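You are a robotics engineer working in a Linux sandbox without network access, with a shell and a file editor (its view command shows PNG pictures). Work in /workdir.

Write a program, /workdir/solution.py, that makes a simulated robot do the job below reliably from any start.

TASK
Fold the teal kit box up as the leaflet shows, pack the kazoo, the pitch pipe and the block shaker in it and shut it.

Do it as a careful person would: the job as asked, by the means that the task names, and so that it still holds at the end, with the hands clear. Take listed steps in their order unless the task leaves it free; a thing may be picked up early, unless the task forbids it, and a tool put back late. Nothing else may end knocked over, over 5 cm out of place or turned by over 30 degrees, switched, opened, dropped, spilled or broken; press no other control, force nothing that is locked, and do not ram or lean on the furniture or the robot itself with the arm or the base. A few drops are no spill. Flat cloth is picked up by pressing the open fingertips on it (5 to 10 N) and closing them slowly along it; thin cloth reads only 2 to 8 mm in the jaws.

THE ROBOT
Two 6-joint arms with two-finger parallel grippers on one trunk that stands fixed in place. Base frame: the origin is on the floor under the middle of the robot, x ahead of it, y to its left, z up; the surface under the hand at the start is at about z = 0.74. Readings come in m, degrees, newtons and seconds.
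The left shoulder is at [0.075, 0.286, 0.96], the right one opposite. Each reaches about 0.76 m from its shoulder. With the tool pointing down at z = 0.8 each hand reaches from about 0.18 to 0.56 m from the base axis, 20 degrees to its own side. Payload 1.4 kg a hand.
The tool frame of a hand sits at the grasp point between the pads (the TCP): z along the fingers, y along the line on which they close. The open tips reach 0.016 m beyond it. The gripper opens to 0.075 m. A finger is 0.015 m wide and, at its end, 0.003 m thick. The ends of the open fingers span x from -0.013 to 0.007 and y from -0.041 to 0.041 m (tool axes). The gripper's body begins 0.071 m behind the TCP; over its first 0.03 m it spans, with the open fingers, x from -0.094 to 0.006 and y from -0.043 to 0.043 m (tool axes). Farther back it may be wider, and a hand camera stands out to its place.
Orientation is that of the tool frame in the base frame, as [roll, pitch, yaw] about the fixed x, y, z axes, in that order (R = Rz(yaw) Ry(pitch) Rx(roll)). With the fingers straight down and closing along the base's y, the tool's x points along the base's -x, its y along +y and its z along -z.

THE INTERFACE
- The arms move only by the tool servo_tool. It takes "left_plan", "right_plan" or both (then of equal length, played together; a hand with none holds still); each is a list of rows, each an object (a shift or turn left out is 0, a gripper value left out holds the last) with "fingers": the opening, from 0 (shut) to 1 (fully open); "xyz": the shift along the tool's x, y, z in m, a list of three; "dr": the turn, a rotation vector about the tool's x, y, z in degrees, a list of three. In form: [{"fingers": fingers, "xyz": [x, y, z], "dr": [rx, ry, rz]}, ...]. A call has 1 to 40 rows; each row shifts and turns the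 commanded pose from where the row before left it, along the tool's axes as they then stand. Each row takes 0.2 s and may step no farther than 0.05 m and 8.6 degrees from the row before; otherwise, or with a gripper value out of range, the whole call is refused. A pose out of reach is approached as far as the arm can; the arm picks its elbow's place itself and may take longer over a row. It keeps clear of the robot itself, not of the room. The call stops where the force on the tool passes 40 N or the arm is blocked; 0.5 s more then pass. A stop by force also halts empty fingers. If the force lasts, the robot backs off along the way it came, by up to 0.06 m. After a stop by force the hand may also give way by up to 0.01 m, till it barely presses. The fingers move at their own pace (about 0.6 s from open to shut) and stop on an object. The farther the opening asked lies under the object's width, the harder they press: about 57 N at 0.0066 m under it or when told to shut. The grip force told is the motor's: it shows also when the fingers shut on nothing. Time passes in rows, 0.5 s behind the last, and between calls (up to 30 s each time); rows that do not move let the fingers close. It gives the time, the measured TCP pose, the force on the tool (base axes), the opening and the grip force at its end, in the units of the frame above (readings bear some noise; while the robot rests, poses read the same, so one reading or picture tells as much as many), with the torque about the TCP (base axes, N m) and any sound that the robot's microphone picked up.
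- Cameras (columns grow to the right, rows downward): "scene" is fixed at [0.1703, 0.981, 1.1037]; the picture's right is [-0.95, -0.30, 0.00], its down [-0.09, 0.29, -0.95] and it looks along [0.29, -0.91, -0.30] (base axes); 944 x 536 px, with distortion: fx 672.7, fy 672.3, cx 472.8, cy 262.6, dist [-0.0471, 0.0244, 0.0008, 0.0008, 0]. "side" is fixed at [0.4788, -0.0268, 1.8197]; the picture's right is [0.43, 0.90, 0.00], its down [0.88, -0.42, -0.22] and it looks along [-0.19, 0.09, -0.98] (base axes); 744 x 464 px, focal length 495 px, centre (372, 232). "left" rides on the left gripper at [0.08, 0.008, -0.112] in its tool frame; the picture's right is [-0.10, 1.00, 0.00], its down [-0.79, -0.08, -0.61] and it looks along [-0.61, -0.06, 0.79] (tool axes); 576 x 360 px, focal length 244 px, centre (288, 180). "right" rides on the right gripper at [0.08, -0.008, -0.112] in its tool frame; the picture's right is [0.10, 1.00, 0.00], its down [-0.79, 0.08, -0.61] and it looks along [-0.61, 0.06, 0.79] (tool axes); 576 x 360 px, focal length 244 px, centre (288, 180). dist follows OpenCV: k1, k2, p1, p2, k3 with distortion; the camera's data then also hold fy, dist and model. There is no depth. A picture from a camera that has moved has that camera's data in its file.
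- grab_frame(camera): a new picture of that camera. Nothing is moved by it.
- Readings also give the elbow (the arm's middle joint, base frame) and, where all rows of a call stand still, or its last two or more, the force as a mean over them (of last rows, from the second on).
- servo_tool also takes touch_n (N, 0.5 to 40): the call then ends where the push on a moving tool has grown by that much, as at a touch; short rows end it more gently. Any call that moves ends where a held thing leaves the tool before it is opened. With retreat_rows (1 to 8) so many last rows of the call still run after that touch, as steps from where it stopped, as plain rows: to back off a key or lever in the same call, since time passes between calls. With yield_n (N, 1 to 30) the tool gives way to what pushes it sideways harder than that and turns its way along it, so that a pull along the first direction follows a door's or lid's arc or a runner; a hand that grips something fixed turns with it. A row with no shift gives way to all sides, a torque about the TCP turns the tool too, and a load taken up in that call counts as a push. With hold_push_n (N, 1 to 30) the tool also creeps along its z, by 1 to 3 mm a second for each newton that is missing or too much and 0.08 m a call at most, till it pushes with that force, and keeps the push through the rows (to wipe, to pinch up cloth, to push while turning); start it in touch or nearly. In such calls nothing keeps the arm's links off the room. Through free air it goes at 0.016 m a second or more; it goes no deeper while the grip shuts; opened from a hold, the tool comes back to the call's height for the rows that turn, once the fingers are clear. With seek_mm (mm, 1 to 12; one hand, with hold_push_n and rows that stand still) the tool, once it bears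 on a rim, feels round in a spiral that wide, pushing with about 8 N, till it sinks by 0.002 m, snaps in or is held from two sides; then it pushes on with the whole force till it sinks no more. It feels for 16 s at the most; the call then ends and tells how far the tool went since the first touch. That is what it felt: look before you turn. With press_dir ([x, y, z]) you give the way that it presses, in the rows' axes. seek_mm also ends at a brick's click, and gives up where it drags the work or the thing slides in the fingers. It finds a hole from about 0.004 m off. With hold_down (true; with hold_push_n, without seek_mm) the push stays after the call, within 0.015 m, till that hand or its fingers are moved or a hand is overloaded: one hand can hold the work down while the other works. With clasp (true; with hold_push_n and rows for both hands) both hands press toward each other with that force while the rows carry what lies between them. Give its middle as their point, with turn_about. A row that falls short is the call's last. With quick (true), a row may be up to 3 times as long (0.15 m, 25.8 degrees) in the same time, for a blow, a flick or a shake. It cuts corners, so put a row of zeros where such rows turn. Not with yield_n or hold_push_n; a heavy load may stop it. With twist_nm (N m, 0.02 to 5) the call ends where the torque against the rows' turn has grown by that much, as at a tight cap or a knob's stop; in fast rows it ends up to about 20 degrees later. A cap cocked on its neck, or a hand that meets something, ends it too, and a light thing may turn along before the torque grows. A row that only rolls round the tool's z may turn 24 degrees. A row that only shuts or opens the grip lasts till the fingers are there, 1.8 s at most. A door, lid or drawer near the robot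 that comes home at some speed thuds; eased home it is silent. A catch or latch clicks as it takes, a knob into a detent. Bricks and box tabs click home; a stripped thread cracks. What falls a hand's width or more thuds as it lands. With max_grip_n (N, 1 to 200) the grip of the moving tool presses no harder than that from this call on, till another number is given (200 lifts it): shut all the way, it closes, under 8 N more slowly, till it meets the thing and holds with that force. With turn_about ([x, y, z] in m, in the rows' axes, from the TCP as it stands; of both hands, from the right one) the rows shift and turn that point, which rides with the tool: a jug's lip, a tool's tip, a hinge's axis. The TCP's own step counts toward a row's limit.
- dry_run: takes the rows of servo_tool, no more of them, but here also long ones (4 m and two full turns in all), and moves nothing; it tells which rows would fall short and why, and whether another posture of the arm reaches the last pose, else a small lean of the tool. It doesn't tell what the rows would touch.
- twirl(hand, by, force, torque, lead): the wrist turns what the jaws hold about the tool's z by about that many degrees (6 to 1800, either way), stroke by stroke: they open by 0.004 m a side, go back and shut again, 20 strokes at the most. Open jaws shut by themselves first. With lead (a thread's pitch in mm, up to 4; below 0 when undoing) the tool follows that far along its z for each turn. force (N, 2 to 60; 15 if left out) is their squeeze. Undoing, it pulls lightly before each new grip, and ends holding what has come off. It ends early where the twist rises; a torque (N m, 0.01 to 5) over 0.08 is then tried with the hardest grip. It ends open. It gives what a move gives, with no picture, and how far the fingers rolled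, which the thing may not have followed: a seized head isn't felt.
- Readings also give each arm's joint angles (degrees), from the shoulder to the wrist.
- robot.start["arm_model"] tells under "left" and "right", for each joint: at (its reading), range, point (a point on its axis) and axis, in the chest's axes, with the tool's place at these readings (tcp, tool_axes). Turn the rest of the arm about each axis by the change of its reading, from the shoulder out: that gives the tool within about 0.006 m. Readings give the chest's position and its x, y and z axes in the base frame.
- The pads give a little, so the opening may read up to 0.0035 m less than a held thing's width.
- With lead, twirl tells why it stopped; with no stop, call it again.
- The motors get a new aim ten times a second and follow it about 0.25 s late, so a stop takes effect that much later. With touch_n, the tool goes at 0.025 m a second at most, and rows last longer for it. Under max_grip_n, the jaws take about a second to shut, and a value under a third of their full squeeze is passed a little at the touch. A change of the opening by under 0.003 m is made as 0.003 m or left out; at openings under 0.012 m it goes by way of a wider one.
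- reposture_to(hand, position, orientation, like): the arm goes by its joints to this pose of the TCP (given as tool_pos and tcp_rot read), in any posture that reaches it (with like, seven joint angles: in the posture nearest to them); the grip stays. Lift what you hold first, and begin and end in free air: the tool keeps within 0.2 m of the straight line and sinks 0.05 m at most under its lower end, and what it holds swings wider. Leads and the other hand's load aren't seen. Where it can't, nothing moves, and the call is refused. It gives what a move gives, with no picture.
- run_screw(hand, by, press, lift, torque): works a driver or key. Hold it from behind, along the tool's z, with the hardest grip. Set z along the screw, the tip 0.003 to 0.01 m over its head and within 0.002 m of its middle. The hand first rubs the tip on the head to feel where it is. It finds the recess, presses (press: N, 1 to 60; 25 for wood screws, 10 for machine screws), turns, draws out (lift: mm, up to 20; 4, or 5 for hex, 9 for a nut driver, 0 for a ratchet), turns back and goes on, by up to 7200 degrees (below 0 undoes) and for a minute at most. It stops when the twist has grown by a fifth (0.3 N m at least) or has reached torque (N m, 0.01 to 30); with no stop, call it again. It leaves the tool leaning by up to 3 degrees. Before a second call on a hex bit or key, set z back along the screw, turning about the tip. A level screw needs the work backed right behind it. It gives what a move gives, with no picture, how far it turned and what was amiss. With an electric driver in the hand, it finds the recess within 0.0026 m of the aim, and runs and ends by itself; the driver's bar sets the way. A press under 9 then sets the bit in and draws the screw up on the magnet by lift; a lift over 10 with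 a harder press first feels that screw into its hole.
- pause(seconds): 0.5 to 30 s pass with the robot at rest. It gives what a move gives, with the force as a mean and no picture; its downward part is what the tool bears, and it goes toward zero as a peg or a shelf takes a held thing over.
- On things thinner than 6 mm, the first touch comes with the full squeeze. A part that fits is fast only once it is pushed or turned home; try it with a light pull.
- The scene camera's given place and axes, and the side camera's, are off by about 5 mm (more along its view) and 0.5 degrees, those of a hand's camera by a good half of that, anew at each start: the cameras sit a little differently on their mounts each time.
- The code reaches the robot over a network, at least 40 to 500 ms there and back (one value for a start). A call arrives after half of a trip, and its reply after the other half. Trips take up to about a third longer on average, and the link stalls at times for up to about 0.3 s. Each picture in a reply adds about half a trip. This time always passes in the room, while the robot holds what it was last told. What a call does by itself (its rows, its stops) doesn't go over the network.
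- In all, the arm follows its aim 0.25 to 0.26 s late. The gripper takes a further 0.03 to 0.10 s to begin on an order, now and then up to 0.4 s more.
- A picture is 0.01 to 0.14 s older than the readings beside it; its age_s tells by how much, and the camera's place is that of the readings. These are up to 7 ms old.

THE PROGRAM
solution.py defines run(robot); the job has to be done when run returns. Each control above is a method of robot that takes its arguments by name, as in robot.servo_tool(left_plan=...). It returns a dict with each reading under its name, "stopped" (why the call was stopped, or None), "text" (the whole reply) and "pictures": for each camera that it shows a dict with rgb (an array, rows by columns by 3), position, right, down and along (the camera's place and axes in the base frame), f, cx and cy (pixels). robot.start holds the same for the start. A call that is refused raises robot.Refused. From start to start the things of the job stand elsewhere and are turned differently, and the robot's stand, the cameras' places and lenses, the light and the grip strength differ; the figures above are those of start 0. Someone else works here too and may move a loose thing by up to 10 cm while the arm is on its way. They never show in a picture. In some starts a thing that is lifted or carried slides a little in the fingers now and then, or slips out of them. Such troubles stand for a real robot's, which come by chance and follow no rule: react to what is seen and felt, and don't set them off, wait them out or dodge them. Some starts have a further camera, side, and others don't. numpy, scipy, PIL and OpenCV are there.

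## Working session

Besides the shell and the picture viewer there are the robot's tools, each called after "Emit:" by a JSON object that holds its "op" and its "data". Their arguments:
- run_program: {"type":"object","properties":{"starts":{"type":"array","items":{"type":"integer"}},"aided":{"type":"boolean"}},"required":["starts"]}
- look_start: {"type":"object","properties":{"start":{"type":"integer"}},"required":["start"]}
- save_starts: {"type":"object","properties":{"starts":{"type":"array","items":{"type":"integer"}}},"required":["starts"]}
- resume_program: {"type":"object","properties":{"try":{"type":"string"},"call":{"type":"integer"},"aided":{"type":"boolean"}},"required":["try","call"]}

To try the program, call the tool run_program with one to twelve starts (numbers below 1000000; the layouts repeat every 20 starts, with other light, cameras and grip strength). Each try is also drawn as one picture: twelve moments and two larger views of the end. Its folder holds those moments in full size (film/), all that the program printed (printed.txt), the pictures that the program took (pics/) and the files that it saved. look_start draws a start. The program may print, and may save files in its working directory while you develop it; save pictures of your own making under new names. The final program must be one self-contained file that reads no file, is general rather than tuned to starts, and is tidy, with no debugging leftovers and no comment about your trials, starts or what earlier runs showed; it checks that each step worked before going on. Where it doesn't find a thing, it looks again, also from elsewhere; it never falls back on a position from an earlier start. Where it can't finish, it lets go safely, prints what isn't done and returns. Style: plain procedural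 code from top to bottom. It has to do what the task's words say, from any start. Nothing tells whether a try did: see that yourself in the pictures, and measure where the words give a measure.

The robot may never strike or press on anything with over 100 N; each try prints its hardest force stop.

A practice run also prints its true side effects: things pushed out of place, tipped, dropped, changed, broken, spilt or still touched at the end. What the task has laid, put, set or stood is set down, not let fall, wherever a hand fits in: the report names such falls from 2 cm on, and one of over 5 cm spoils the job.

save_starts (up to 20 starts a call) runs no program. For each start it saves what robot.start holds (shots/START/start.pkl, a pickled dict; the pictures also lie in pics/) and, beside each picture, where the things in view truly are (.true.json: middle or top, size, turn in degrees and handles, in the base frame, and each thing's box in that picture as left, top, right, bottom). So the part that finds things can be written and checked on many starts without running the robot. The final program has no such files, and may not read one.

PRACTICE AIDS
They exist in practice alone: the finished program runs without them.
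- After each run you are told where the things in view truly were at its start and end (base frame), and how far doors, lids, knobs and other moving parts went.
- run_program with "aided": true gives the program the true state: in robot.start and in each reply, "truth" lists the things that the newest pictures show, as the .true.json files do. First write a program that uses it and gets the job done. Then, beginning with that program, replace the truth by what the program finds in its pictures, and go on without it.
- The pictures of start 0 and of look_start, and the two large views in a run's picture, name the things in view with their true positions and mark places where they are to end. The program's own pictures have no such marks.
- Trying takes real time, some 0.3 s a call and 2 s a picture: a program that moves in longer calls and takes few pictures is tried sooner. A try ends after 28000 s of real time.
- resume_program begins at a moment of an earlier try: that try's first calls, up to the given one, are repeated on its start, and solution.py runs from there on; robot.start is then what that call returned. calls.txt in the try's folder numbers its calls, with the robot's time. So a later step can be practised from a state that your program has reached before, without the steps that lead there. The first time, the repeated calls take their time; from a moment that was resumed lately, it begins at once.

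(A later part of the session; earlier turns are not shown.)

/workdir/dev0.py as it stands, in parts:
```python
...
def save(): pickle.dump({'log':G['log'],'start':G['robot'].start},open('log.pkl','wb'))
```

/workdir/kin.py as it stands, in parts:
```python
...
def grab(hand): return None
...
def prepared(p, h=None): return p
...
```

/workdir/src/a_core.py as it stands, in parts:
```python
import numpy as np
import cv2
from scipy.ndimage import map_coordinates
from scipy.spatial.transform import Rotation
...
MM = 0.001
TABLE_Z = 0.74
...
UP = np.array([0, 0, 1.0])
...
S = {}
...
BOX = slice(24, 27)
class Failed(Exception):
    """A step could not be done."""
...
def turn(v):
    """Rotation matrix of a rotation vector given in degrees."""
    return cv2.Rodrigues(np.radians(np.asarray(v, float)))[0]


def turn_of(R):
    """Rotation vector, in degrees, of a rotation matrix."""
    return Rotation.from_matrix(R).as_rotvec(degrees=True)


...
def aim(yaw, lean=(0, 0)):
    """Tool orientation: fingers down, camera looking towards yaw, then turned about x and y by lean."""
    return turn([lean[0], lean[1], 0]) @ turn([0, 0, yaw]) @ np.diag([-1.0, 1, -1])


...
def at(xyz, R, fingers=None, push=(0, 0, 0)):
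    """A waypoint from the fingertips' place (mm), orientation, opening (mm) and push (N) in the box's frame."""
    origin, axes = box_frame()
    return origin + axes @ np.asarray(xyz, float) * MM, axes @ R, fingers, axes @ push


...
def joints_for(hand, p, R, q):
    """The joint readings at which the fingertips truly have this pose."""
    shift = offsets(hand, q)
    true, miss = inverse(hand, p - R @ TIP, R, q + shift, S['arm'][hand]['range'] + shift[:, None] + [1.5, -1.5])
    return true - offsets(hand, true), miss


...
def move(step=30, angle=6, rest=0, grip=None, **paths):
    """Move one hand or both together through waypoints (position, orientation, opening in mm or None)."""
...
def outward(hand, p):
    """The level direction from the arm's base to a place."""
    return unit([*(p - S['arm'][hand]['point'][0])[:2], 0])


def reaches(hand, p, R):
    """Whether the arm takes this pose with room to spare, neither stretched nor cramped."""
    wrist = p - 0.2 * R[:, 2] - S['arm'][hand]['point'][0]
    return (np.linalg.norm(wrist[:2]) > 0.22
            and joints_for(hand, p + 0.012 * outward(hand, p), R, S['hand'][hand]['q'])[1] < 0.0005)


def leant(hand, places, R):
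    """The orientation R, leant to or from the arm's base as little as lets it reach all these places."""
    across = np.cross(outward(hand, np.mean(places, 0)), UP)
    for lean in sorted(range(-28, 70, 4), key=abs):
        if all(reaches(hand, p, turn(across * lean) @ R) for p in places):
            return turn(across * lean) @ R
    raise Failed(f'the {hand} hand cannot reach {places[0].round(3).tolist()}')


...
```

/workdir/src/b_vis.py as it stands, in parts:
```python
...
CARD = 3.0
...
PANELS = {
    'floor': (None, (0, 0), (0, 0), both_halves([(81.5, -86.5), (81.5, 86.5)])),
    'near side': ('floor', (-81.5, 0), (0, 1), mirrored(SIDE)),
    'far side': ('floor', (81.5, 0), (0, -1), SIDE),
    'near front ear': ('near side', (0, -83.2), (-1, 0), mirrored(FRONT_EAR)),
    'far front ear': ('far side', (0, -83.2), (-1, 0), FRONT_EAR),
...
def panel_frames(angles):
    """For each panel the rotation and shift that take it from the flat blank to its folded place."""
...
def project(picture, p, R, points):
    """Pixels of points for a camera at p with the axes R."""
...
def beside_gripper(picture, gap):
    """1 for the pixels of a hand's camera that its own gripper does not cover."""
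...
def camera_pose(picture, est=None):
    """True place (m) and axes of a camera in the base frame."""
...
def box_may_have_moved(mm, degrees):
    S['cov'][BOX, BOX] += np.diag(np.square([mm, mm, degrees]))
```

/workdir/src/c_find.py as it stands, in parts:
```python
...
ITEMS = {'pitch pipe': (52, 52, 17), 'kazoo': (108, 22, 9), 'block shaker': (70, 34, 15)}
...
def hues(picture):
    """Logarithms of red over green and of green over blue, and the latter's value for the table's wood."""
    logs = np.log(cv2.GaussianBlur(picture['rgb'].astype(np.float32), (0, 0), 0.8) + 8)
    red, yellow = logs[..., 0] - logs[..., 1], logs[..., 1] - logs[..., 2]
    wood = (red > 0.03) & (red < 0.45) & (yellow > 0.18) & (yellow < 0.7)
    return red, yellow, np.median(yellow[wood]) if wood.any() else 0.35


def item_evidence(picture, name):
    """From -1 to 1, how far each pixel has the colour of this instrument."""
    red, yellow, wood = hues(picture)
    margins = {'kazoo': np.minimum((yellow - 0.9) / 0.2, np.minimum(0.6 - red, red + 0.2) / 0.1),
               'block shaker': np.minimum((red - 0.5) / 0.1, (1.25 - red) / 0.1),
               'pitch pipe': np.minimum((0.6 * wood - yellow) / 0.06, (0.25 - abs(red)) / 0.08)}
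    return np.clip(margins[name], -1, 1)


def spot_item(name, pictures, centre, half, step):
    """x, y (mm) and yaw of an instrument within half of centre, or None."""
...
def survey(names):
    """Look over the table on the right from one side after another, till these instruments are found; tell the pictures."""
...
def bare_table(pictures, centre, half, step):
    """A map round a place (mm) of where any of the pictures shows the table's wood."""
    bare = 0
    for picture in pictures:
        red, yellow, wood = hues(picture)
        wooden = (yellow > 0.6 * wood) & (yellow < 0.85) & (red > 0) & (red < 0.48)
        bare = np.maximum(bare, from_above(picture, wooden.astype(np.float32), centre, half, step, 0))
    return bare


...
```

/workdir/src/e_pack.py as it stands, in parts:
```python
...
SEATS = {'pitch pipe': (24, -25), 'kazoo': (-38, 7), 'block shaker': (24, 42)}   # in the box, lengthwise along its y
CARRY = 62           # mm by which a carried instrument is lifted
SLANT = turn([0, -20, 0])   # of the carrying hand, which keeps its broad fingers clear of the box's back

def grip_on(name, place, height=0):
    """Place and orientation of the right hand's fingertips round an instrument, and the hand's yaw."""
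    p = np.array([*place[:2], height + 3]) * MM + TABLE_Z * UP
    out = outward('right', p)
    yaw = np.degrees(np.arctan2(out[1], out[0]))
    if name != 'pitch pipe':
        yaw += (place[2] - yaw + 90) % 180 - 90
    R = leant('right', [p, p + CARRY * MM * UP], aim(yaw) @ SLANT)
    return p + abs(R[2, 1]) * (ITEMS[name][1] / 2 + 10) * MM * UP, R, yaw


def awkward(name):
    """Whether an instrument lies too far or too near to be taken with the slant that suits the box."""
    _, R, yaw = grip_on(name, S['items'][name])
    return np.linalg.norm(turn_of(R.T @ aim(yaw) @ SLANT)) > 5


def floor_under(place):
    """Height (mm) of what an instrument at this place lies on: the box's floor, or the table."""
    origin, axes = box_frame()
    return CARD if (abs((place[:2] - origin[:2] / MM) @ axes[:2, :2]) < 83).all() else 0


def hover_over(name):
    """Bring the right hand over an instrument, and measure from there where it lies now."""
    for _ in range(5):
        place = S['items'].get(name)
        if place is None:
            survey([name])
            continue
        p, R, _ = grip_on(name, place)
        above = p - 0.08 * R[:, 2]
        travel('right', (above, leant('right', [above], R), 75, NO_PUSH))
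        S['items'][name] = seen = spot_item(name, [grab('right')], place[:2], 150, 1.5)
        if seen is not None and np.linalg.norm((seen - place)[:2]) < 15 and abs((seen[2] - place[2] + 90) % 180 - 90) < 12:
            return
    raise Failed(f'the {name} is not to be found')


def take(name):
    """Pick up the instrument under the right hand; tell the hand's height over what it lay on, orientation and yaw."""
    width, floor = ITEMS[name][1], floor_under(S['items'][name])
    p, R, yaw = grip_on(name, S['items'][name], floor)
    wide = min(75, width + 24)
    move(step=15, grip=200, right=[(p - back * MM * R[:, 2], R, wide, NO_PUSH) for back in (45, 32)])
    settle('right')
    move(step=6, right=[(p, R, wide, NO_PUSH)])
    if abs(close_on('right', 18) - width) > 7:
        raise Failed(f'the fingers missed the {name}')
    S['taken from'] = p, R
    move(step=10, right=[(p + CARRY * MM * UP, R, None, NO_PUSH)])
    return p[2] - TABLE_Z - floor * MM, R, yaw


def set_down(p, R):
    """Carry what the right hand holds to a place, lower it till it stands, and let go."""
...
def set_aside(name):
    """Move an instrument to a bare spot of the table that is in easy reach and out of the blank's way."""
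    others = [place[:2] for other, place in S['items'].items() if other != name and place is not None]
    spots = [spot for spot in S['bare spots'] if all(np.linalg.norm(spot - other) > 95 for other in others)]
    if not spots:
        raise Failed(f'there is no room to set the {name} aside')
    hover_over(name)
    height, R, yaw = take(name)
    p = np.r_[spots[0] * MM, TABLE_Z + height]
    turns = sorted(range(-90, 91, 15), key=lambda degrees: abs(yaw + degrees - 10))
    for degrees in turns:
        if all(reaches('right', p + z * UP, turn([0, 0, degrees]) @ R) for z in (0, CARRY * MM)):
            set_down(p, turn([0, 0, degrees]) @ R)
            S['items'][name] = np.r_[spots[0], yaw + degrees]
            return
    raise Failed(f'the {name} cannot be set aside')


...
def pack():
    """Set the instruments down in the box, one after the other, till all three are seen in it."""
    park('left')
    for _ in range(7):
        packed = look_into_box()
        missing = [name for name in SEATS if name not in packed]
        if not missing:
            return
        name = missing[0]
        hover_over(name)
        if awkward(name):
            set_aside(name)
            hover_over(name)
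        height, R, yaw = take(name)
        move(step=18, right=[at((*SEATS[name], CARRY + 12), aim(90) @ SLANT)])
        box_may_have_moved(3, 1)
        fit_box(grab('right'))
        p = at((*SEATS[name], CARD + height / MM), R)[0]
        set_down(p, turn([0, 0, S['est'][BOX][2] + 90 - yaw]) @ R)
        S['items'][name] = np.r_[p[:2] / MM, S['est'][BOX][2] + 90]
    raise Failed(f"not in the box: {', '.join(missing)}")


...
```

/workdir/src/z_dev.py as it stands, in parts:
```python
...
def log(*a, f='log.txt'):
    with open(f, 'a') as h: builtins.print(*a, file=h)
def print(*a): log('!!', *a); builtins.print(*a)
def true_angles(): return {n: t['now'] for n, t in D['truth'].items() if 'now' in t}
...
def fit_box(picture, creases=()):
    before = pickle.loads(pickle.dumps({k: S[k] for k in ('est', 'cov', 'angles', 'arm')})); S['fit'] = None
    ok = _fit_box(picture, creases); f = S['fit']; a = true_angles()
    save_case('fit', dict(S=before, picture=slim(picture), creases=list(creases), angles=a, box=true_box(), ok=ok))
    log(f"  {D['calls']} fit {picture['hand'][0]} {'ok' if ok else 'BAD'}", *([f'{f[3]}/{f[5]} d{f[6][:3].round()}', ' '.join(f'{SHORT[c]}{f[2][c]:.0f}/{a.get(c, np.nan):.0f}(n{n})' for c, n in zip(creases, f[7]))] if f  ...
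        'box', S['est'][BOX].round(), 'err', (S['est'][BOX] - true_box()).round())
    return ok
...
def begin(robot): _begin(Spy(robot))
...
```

```bash
cd /workdir; cat > cases.py <<'EOF'
import pickle, glob, numpy as np
exec(''.join(open(f).read() for f in sorted(glob.glob('/workdir/src/[a-y]*.py'))))
from PIL import Image
np.set_printoptions(precision=2, suppress=True, linewidth=200)
def revive(p):
    p = dict(p); p['rgb'] = cv2.imdecode(p.pop('png'), 1); hand = p['hand']
    q = prepared(p); q['hand'] = hand
    if hand: q['usable'] = beside_gripper(q, q['gap']); q['teal'] = q['teal'] * q['usable']
    return q
def load(f):
    c = pickle.load(open(f, 'rb')); S.update(c['S'])
    if 'picture' in c: c['picture'] = revive(c['picture'])
    if 'pictures' in c: c['pictures'] = [revive(p) for p in c['pictures']]
    return c
def overlay(c, p, R, ang, s=1.0, col=(255, 0, 0)):
    im = cv2.resize(c['rgb'], None, fx=s, fy=s, interpolation=cv2.INTER_CUBIC)
    for n, (A, t) in panel_frames(ang).items():
        o = np.array(PANELS[n][3]) @ A[:, :2].T + t + np.sign((p - t) @ A[:, 2]) * CARD / 2 * A[:, 2]
        cv2.polylines(im, [np.clip(((project(c, p, R, o) + .5) * s - .5) * 8, -1e5, 1e5).astype(np.int32)], True, col, 1, cv2.LINE_AA, 3)
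    return im
def sheet(ims, cols=3, out='/workdir/my/m.png'):
    ims = list(ims) + [ims[0] * 0] * (-len(ims) % cols)
    Image.fromarray(np.vstack([np.hstack(ims[i:i + cols]) for i in range(0, len(ims), cols)])).save(out)
EOF
cat > /tmp/t.py <<'EOF'
exec(open('/workdir/cases.py').read())
for k in (10, 1, 6, 16):
  for f in sorted(glob.glob(f'/workdir/runs/054_start{k}/c/spot_018*')):
    c = load(f); t = c['true']
    for p in c['pictures']:
        red, yellow, wood = hues(p); u, v = project(p, *camera_pose(p), np.array([t[0], t[1], 740 + t[3] * 1.7]) * MM).astype(int)
        if 0 < u < 576 and 0 < v < 360: print(k, c['name'][:5], (u, v), p['rgb'][v, u], 'red %.2f yel %.2f wood %.2f' % (red[v, u], yellow[v, u], wood), 'woodred %.2f' % np.median(red[(yellow > .2) & (red > 0)]), p['usable'][v, u])
c = load(sorted(glob.glob('/workdir/runs/054_start10/c/spot_026*'))[-1]); sheet([p['rgb'] for p in c['pictures']])
EOF
python3 /tmp/t.py
```

```text
10 block (np.int64(439), np.int64(40)) [156  95  75] red 0.46 yel 0.23 wood 0.27 woodred 0.14 1.0
10 block (np.int64(373), np.int64(183)) [14 13 13] red 0.00 yel 0.06 wood 0.27 woodred 0.14 0.0
10 pitch (np.int64(386), np.int64(143)) [153 166 184] red -0.07 yel -0.10 wood 0.27 woodred 0.14 1.0
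10 pitch (np.int64(288), np.int64(186)) [255 255 255] red 0.00 yel -0.00 wood 0.27 woodred 0.14 1.0
10 kazoo (np.int64(306), np.int64(152)) [97 27  0] red 0.50 yel 0.75 wood 0.27 woodred 0.14 1.0
10 kazoo (np.int64(259), np.int64(127)) [242 179  85] red 0.36 yel 0.94 wood 0.27 woodred 0.14 1.0
1 block (np.int64(280), np.int64(179)) [110  50  23] red 0.71 yel 0.64 wood 0.38 woodred 0.22 1.0
1 block (np.int64(204), np.int64(116)) [107  61  42] red 0.56 yel 0.38 wood 0.36 woodred 0.20 1.0
1 pitch (np.int64(353), np.int64(116)) [183 182 178] red 0.00 yel 0.03 wood 0.38 woodred 0.22 1.0
1 pitch (np.int64(296), np.int64(158)) [237 240 240] red -0.01 yel -0.00 wood 0.36 woodred 0.20 1.0
1 kazoo (np.int64(381), np.int64(34)) [127  30  19] red 1.09 yel 0.41 wood 0.38 woodred 0.22 1.0
1 kazoo (np.int64(363), np.int64(153)) [222 205 183] red 0.11 yel 0.12 wood 0.36 woodred 0.20 0.0
6 block (np.int64(320), np.int64(219)) [103  50  23] red 0.67 yel 0.67 wood 0.35 woodred 0.17 1.0
6 block (np.int64(188), np.int64(165)) [93 48 28] red 0.58 yel 0.43 wood 0.33 woodred 0.16 0.0
6 pitch (np.int64(262), np.int64(138)) [69 71 69] red -0.02 yel 0.02 wood 0.35 woodred 0.17 1.0
6 pitch (np.int64(268), np.int64(80)) [140 147 149] red -0.05 yel -0.01 wood 0.33 woodred 0.16 1.0
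6 kazoo (np.int64(365), np.int64(50)) [203 196 181] red 0.06 yel 0.08 wood 0.35 woodred 0.17 1.0
6 kazoo (np.int64(373), np.int64(151)) [234 226 209] red 0.05 yel 0.08 wood 0.33 woodred 0.16 1.0
16 block (np.int64(275), np.int64(177)) [122  58  30] red 0.69 yel 0.55 wood 0.35 woodred 0.20 1.0
16 block (np.int64(213), np.int64(112)) [69 32 16] red 0.66 yel 0.47 wood 0.35 woodred 0.21 1.0
16 pitch (np.int64(353), np.int64(8)) [195 194 190] red 0.00 yel 0.02 wood 0.35 woodred 0.20 1.0
16 pitch (np.int64(384), np.int64(129)) [121 127 128] red -0.04 yel -0.02 wood 0.35 woodred 0.21 1.0
16 kazoo (np.int64(245), np.int64(91)) [238 204 190] red 0.20 yel 0.08 wood 0.35 woodred 0.20 1.0
16 kazoo (np.int64(308), np.int64(54)) [198 198 181] red 0.01 yel 0.08 wood 0.35 woodred 0.21 1.0
```

View /workdir/my/m.png

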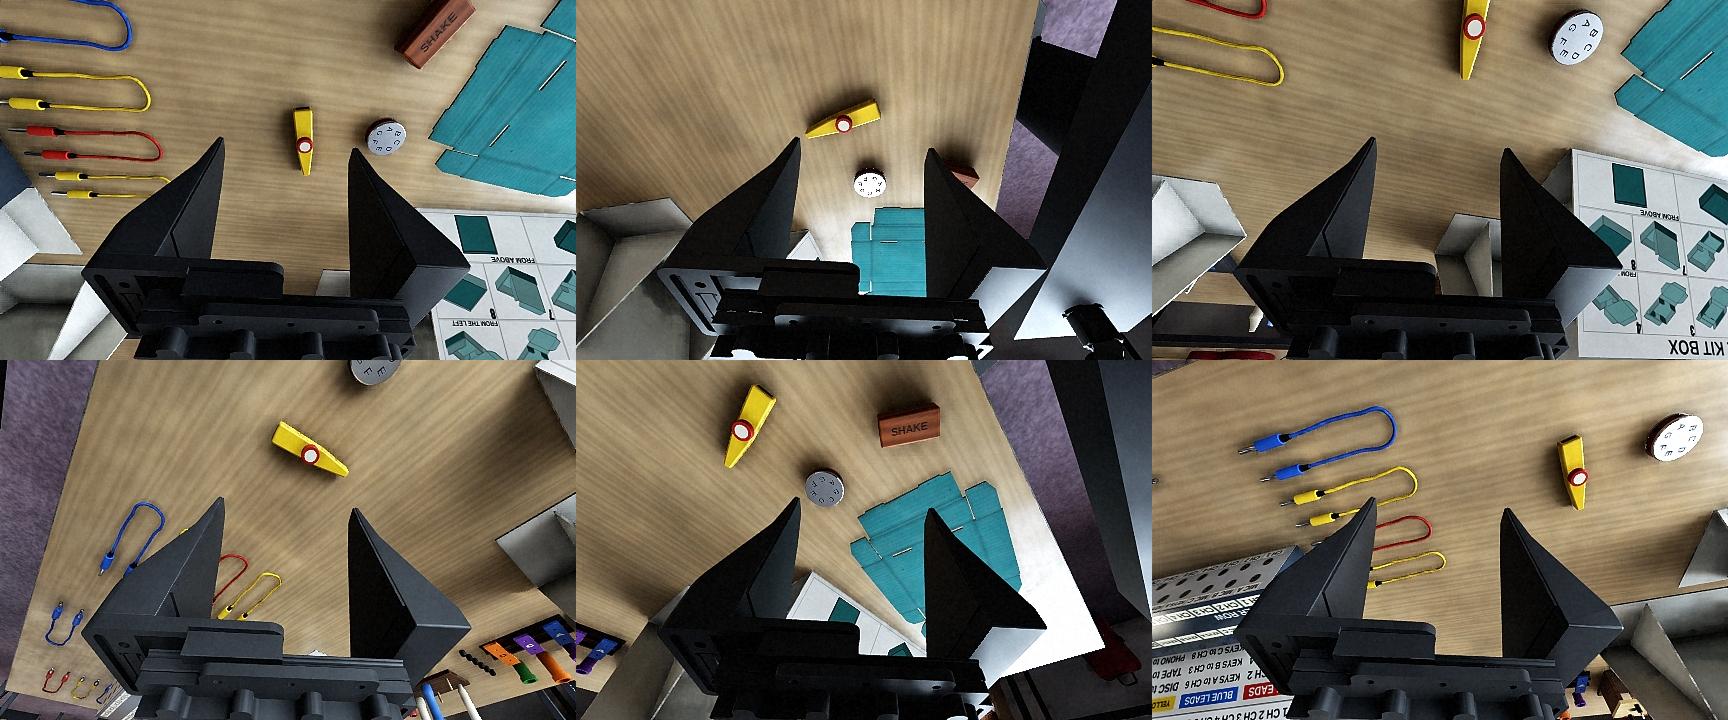

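```bash
cd /workdir; python3 - <<'EOF'
p='/workdir/src/c_find.py'; s=open(p).read()
s=s.replace("""'block shaker': np.minimum((red - 0.5) / 0.1, (1.25 - red) / 0.1),""","""'block shaker': np.min([red - 0.6 * wood - 0.13, red - 0.75 * yellow - 0.04, yellow - 0.03, 1.3 - red], 0) / 0.06,""")
s=s.replace("""wooden = (yellow > 0.6 * wood) & (yellow < 0.85) & (red > 0) & (red < 0.48)""","""wooden = (yellow > 0.5 * wood) & (yellow < 0.85) & (red > 0) & (red < 0.75 * yellow + 0.04)""")
open(p,'w').write(s)
EOF
cat > /tmp/t.py <<'EOF'
exec(open('/workdir/cases.py').read())
_m = match_shape
def match_shape(*a): r = _m(*a); S['sc'] = r[0]; return r
for f in sorted(glob.glob('/workdir/runs/054_*/c/spot_018*')):
    c = load(f); r = spot_item(c['name'], c['pictures'], *c['args']); print(f[18:26], c['name'][:5], '%.2f' % S['sc'], r, c['true'][:3])
st = pickle.load(open('/workdir/shots/3/start.pkl', 'rb'))
class F: start = st
begin(F); q0 = joints_for('right', np.array([0.35, -0.25, 0.9]), aim(10), S['hand']['right']['q'])[0]; S['hand']['right']['q'] = q0
print(S['arm']['right']['range'].T, S['arm']['right']['point'][0])
for xy, yaw in (((0.207, -0.195), 42), ((0.327, -0.362), 88), ((0.327, -0.362), -92), ((0.243, -0.27), 9)):
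    print(xy, yaw)
    for lean in (20, 0, -10, -20, -30, -40):
        out = []
        for z in (0.743, 0.805):
            p = np.array([*xy, z]); R = turn(np.cross(outward('right', p), UP) * lean) @ aim(yaw)
            q, miss = joints_for('right', p, R, q0); out.append(f"{q.round()} {miss:.3f} wr{np.linalg.norm((p - 0.2 * R[:, 2] - S['arm']['right']['point'][0])[:2]):.2f}")
        print('  ', lean, *out)
EOF
python3 /tmp/t.py
```

```text
start1/c block 0.75 [ 429. -412.    9.] [ 429. -406.    8.]
start1/c pitch 0.88 [ 321. -322.    0.] [ 320. -317.   89.]
start1/c kazoo 0.63 [ 225. -322.  108.] [ 223. -314.  107.]
start10/ block 0.67 [282. -13. 144.] [290.  -6. 150.]
start10/ pitch 0.52 [417. -19.   0.] [426. -13. 170.]
start10/ kazoo 0.62 [ 441. -136.    9.] [ 447. -129.   10.]
start16/ block 0.75 [ 429. -211.   18.] [ 425. -207.   19.]
start16/ pitch 0.92 [ 204. -142.    0.] [ 200. -140.   26.]
start16/ kazoo 0.64 [ 300. -256.   27.] [ 296. -254.   32.]
start6/c block 0.61 [696. -85.   0.] [706. -77.   0.]
start6/c pitch 0.87 [ 540. -199.    0.] [ 545. -192.   75.]
start6/c kazoo 0.65 [414. -91.   0.] [415. -81. 176.]
[[-148.  -88.    2.  -88.    2. -118.]
 [ 173.  118.  175.   88.  178.  118.]] [ 0.06 -0.3   0.92]
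(0.207, -0.195) 42
   20 [ 37.  -1. 167.  -6.  91.  -5.] 0.000 wr0.11 [ 37. -21. 159.  21.  91.  -5.] 0.000 wr0.11
   0 [ 37.  15. 146.  18.  90.  -5.] 0.000 wr0.18 [ 37.   2. 141.  37.  90.  -5.] 0.000 wr0.18
   -10 [ 37.  24. 136.  30.  90.  -5.] 0.000 wr0.22 [ 37.  12. 132.  45.  90.  -5.] 0.000 wr0.22
   -20 [ 36.  34. 125.  41.  90.  -6.] 0.000 wr0.25 [ 36.  23. 123.  54.  90.  -6.] 0.000 wr0.25
   -30 [ 36.  43. 115.  52.  90.  -6.] 0.000 wr0.28 [ 36.  33. 114.  63.  90.  -6.] 0.000 wr0.28
   -40 [ 36.  53. 104.  62.  89.  -6.] 0.000 wr0.31 [ 36.  43. 105.  72.  89.  -6.] 0.000 wr0.31
(0.327, -0.362) 88
   20 [ -1.  14. 156. -11.  94. -90.] 0.000 wr0.21 [ -1.  -4. 152.  11.  94. -90.] 0.000 wr0.21
   0 [ -4.  22. 135.  23.  90. -92.] 0.000 wr0.27 [ -4.  11. 130.  38.  90. -92.] 0.000 wr0.27
   -10 [ -5.  29. 123.  37.  89. -93.] 0.000 wr0.31 [ -5.  19. 119.  50.  89. -93.] 0.000 wr0.31
   -20 [ -6.  37. 112.  50.  87. -94.] 0.000 wr0.34 [ -6.  29. 108.  62.  87. -94.] 0.000 wr0.34
   -30 [ -6.  46.  99.  64.  87. -95.] 0.000 wr0.37 [ -6.  38.  97.  74.  87. -95.] 0.000 wr0.37
   -40 [ -7.  56.  86.  77.  86. -96.] 0.000 wr0.40 [ -7.  48.  85.  86.  86. -96.] 0.000 wr0.40
(0.327, -0.362) -92
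   20 [-24.  15. 153.  -7.  86.  68.] 0.000 wr0.21 [-24.  -1. 148.  13.  86.  68.] 0.000 wr0.21
   0 [-22.  24. 131.  24.  90.  70.] 0.000 wr0.27 [-22.  14. 126.  39.  90.  70.] 0.000 wr0.27
   -10 [-21.  32. 119.  38.  91.  71.] 0.000 wr0.31 [-21.  23. 115.  51.  91.  71.] 0.000 wr0.31
   -20 [-20.  40. 107.  52.  92.  72.] 0.000 wr0.34 [-20.  32. 104.  63.  92.  72.] 0.000 wr0.34
   -30 [-20.  50.  94.  65.  93.  73.] 0.000 wr0.37 [-20.  42.  92.  75.  93.  73.] 0.000 wr0.37
   -40 [-19.  60.  81.  78.  94.  74.] 0.000 wr0.40 [-19.  52.  80.  87.  94.  74.] 0.001 wr0.40
(0.243, -0.27) 9
   20 [  9.   0. 165.  -6.  90.   0.] 0.000 wr0.12 [  9. -19. 158.  21.  90.   0.] 0.000 wr0.12
   0 [  9.  16. 145.  19.  90.   0.] 0.000 wr0.19 [  9.   3. 140.  37.  90.   0.] 0.000 wr0.19
   -10 [  9.  25. 134.  30.  90.   0.] 0.000 wr0.22 [  9.  13. 130.  46.  90.   0.] 0.000 wr0.22
   -20 [  9.  34. 124.  41.  90.   0.] 0.000 wr0.25 [  9.  24. 121.  54.  90.   0.] 0.000 wr0.25
   -30 [  9.  44. 113.  52.  90.   0.] 0.000 wr0.29 [  9.  34. 112.  63.  90.   0.] 0.000 wr0.29
   -40 [  9.  54. 103.  63.  90.   0.] 0.000 wr0.31 [  9.  44. 103.  73.  90.   0.] 0.000 wr0.31
```

```bash
cd /workdir; python3 - <<'EOF'
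p='/workdir/src/e_pack.py'; s=open(p).read()
a=s.index("def grip_on("); b=s.index("def floor_under(")
s=s[:a]+'''def grip_on(name, place, height=0):
    """Place and orientation of the right hand's fingertips round an instrument, and the hand's yaw."""
    p = np.array([*place[:2], height + 3]) * MM + TABLE_Z * UP
    radial = np.degrees(np.arctan2(*outward('right', p)[1::-1]))
    off = 0 if name == 'pitch pipe' else (place[2] - radial + 90) % 180 - 90
    leans = sorted(product((0, 8, -8, 16, -16), range(-30, 41, 5)), key=lambda lean: 3 * abs(lean[0]) + abs(lean[1]))
    for (side, back), yaw in product(leans, (radial + off, radial + off - 180 * np.sign(off))):
        R = aim(yaw) @ SLANT @ turn([0, back, 0]) @ turn([side, 0, 0])
        if reaches('right', p, R) and reaches('right', p + CARRY * MM * UP, R):
            return p + abs(R[2, 1]) * (ITEMS[name][1] / 2 + 10) * MM * UP, R, yaw
    raise Failed(f'the {name} is out of reach')


def awkward(name):
    """Whether an instrument lies too far or too near to be taken with about the slant that suits the box."""
    _, R, yaw = grip_on(name, S['items'][name])
    side, back, _ = turn_of((aim(yaw) @ SLANT).T @ R)
    return abs(side) > 4 or not -12 < back < 7


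'''+s[b:]
s=s.replace("""    for _ in range(5):
        place = S['items'].get(name)
        if place is None:
            survey([name])
            continue
        p, R, _ = grip_on(name, place)
        above = p - 0.08 * R[:, 2]
""","""    for twist in (0, 0, 35, 0, -35, 0):
        if S['items'].get(name) is None:
            survey([name])
        place = S['items'][name]
        if place is None:
            break
        p, R, _ = grip_on(name, place)
        R = turn([0, 0, twist]) @ R
        above = p - 0.08 * R[:, 2]
""")
s=s.replace("""        move(step=18, right=[at((*SEATS[name], CARRY + 12), aim(90) @ SLANT)])
        box_may_have_moved(3, 1)
        fit_box(grab('right'))
        p = at((*SEATS[name], CARD + height / MM), R)[0]
        set_down(p, turn([0, 0, S['est'][BOX][2] + 90 - yaw]) @ R)
        S['items'][name] = np.r_[p[:2] / MM, S['est'][BOX][2] + 90]
""","""        R = turn([0, 0, 90 - yaw]) @ R
        move(step=18, right=[at((*SEATS[name], CARRY + height), R)])
        box_may_have_moved(3, 1)
        fit_box(grab('right'))
        p, R, *_ = at((*SEATS[name], CARD + height), R)
        set_down(p, R)
        S['items'][name] = np.r_[p[:2] / MM, S['est'][BOX][2] + 90]
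""")
s=s.replace("""tell the hand's height over what it lay on, orientation and yaw""","""tell the fingertips' height (mm) over its base, orientation and yaw""")
s=s.replace("return p[2] - TABLE_Z - floor * MM, R, yaw","return (p[2] - TABLE_Z) / MM - floor, R, yaw")
s=s.replace("p = np.r_[spots[0] * MM, TABLE_Z + height]","p = np.r_[spots[0], height] * MM + TABLE_Z * UP")
open(p,'w').write(s)
p='/workdir/src/a_core.py'; s=open(p).read()
s=s.replace("import numpy as np\nimport cv2\n","from itertools import product\n\nimport cv2\nimport numpy as np\n")
s=s.replace("range(-28, 70, 4)","range(-44, 70, 4)")
open(p,'w').write(s)
p='/workdir/src/z_dev.py'; s=open(p).read()
s=s.replace("def print(*a): log('!!', *a); builtins.print(*a)","def print(*a): log('!!', *a)")
open(p,'w').write(s)
EOF
python3 kin.py 30 3 9 15 19 6 1 | cut -c1-330; echo 'def exp(robot): go(robot)' | ./build.sh
```

```text
3 368 1232s x>0.213 slide[314. 100.]; slide[341. 100.]; slide[326.  30.]; slide[366.  30.]; aside kazo[ 400. -260.   12.]; OK
9 351 1176s x>0.246 slide[365. 100.]; slide[375.  30.]; aside kazo[ 400. -260.    6.]; OK
15 361 1188s x>0.244 slide[363. 100.]; slide[375.  30.]; aside pitc[ 360. -260.    9.]; aside bloc[ 400. -260.    5.]; OK
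19 339 1150s x>0.253 slide[365. 100.]; slide[375.  30.]; OK
6 360 1196s x>0.253 aside kazo[ 400. -260.   11.]; slide[365. 100.]; slide[375.  30.]; aside bloc[ 400. -260.   45.]; OK
1 379 1263s x>0.222 slide[307. 100.]; slide[334. 100.]; slide[319.  30.]; slide[359.  30.]; tip5; aside pitc[ 400. -260.   11.]; aside kazo[ 400. -260.   17.]; OK
```

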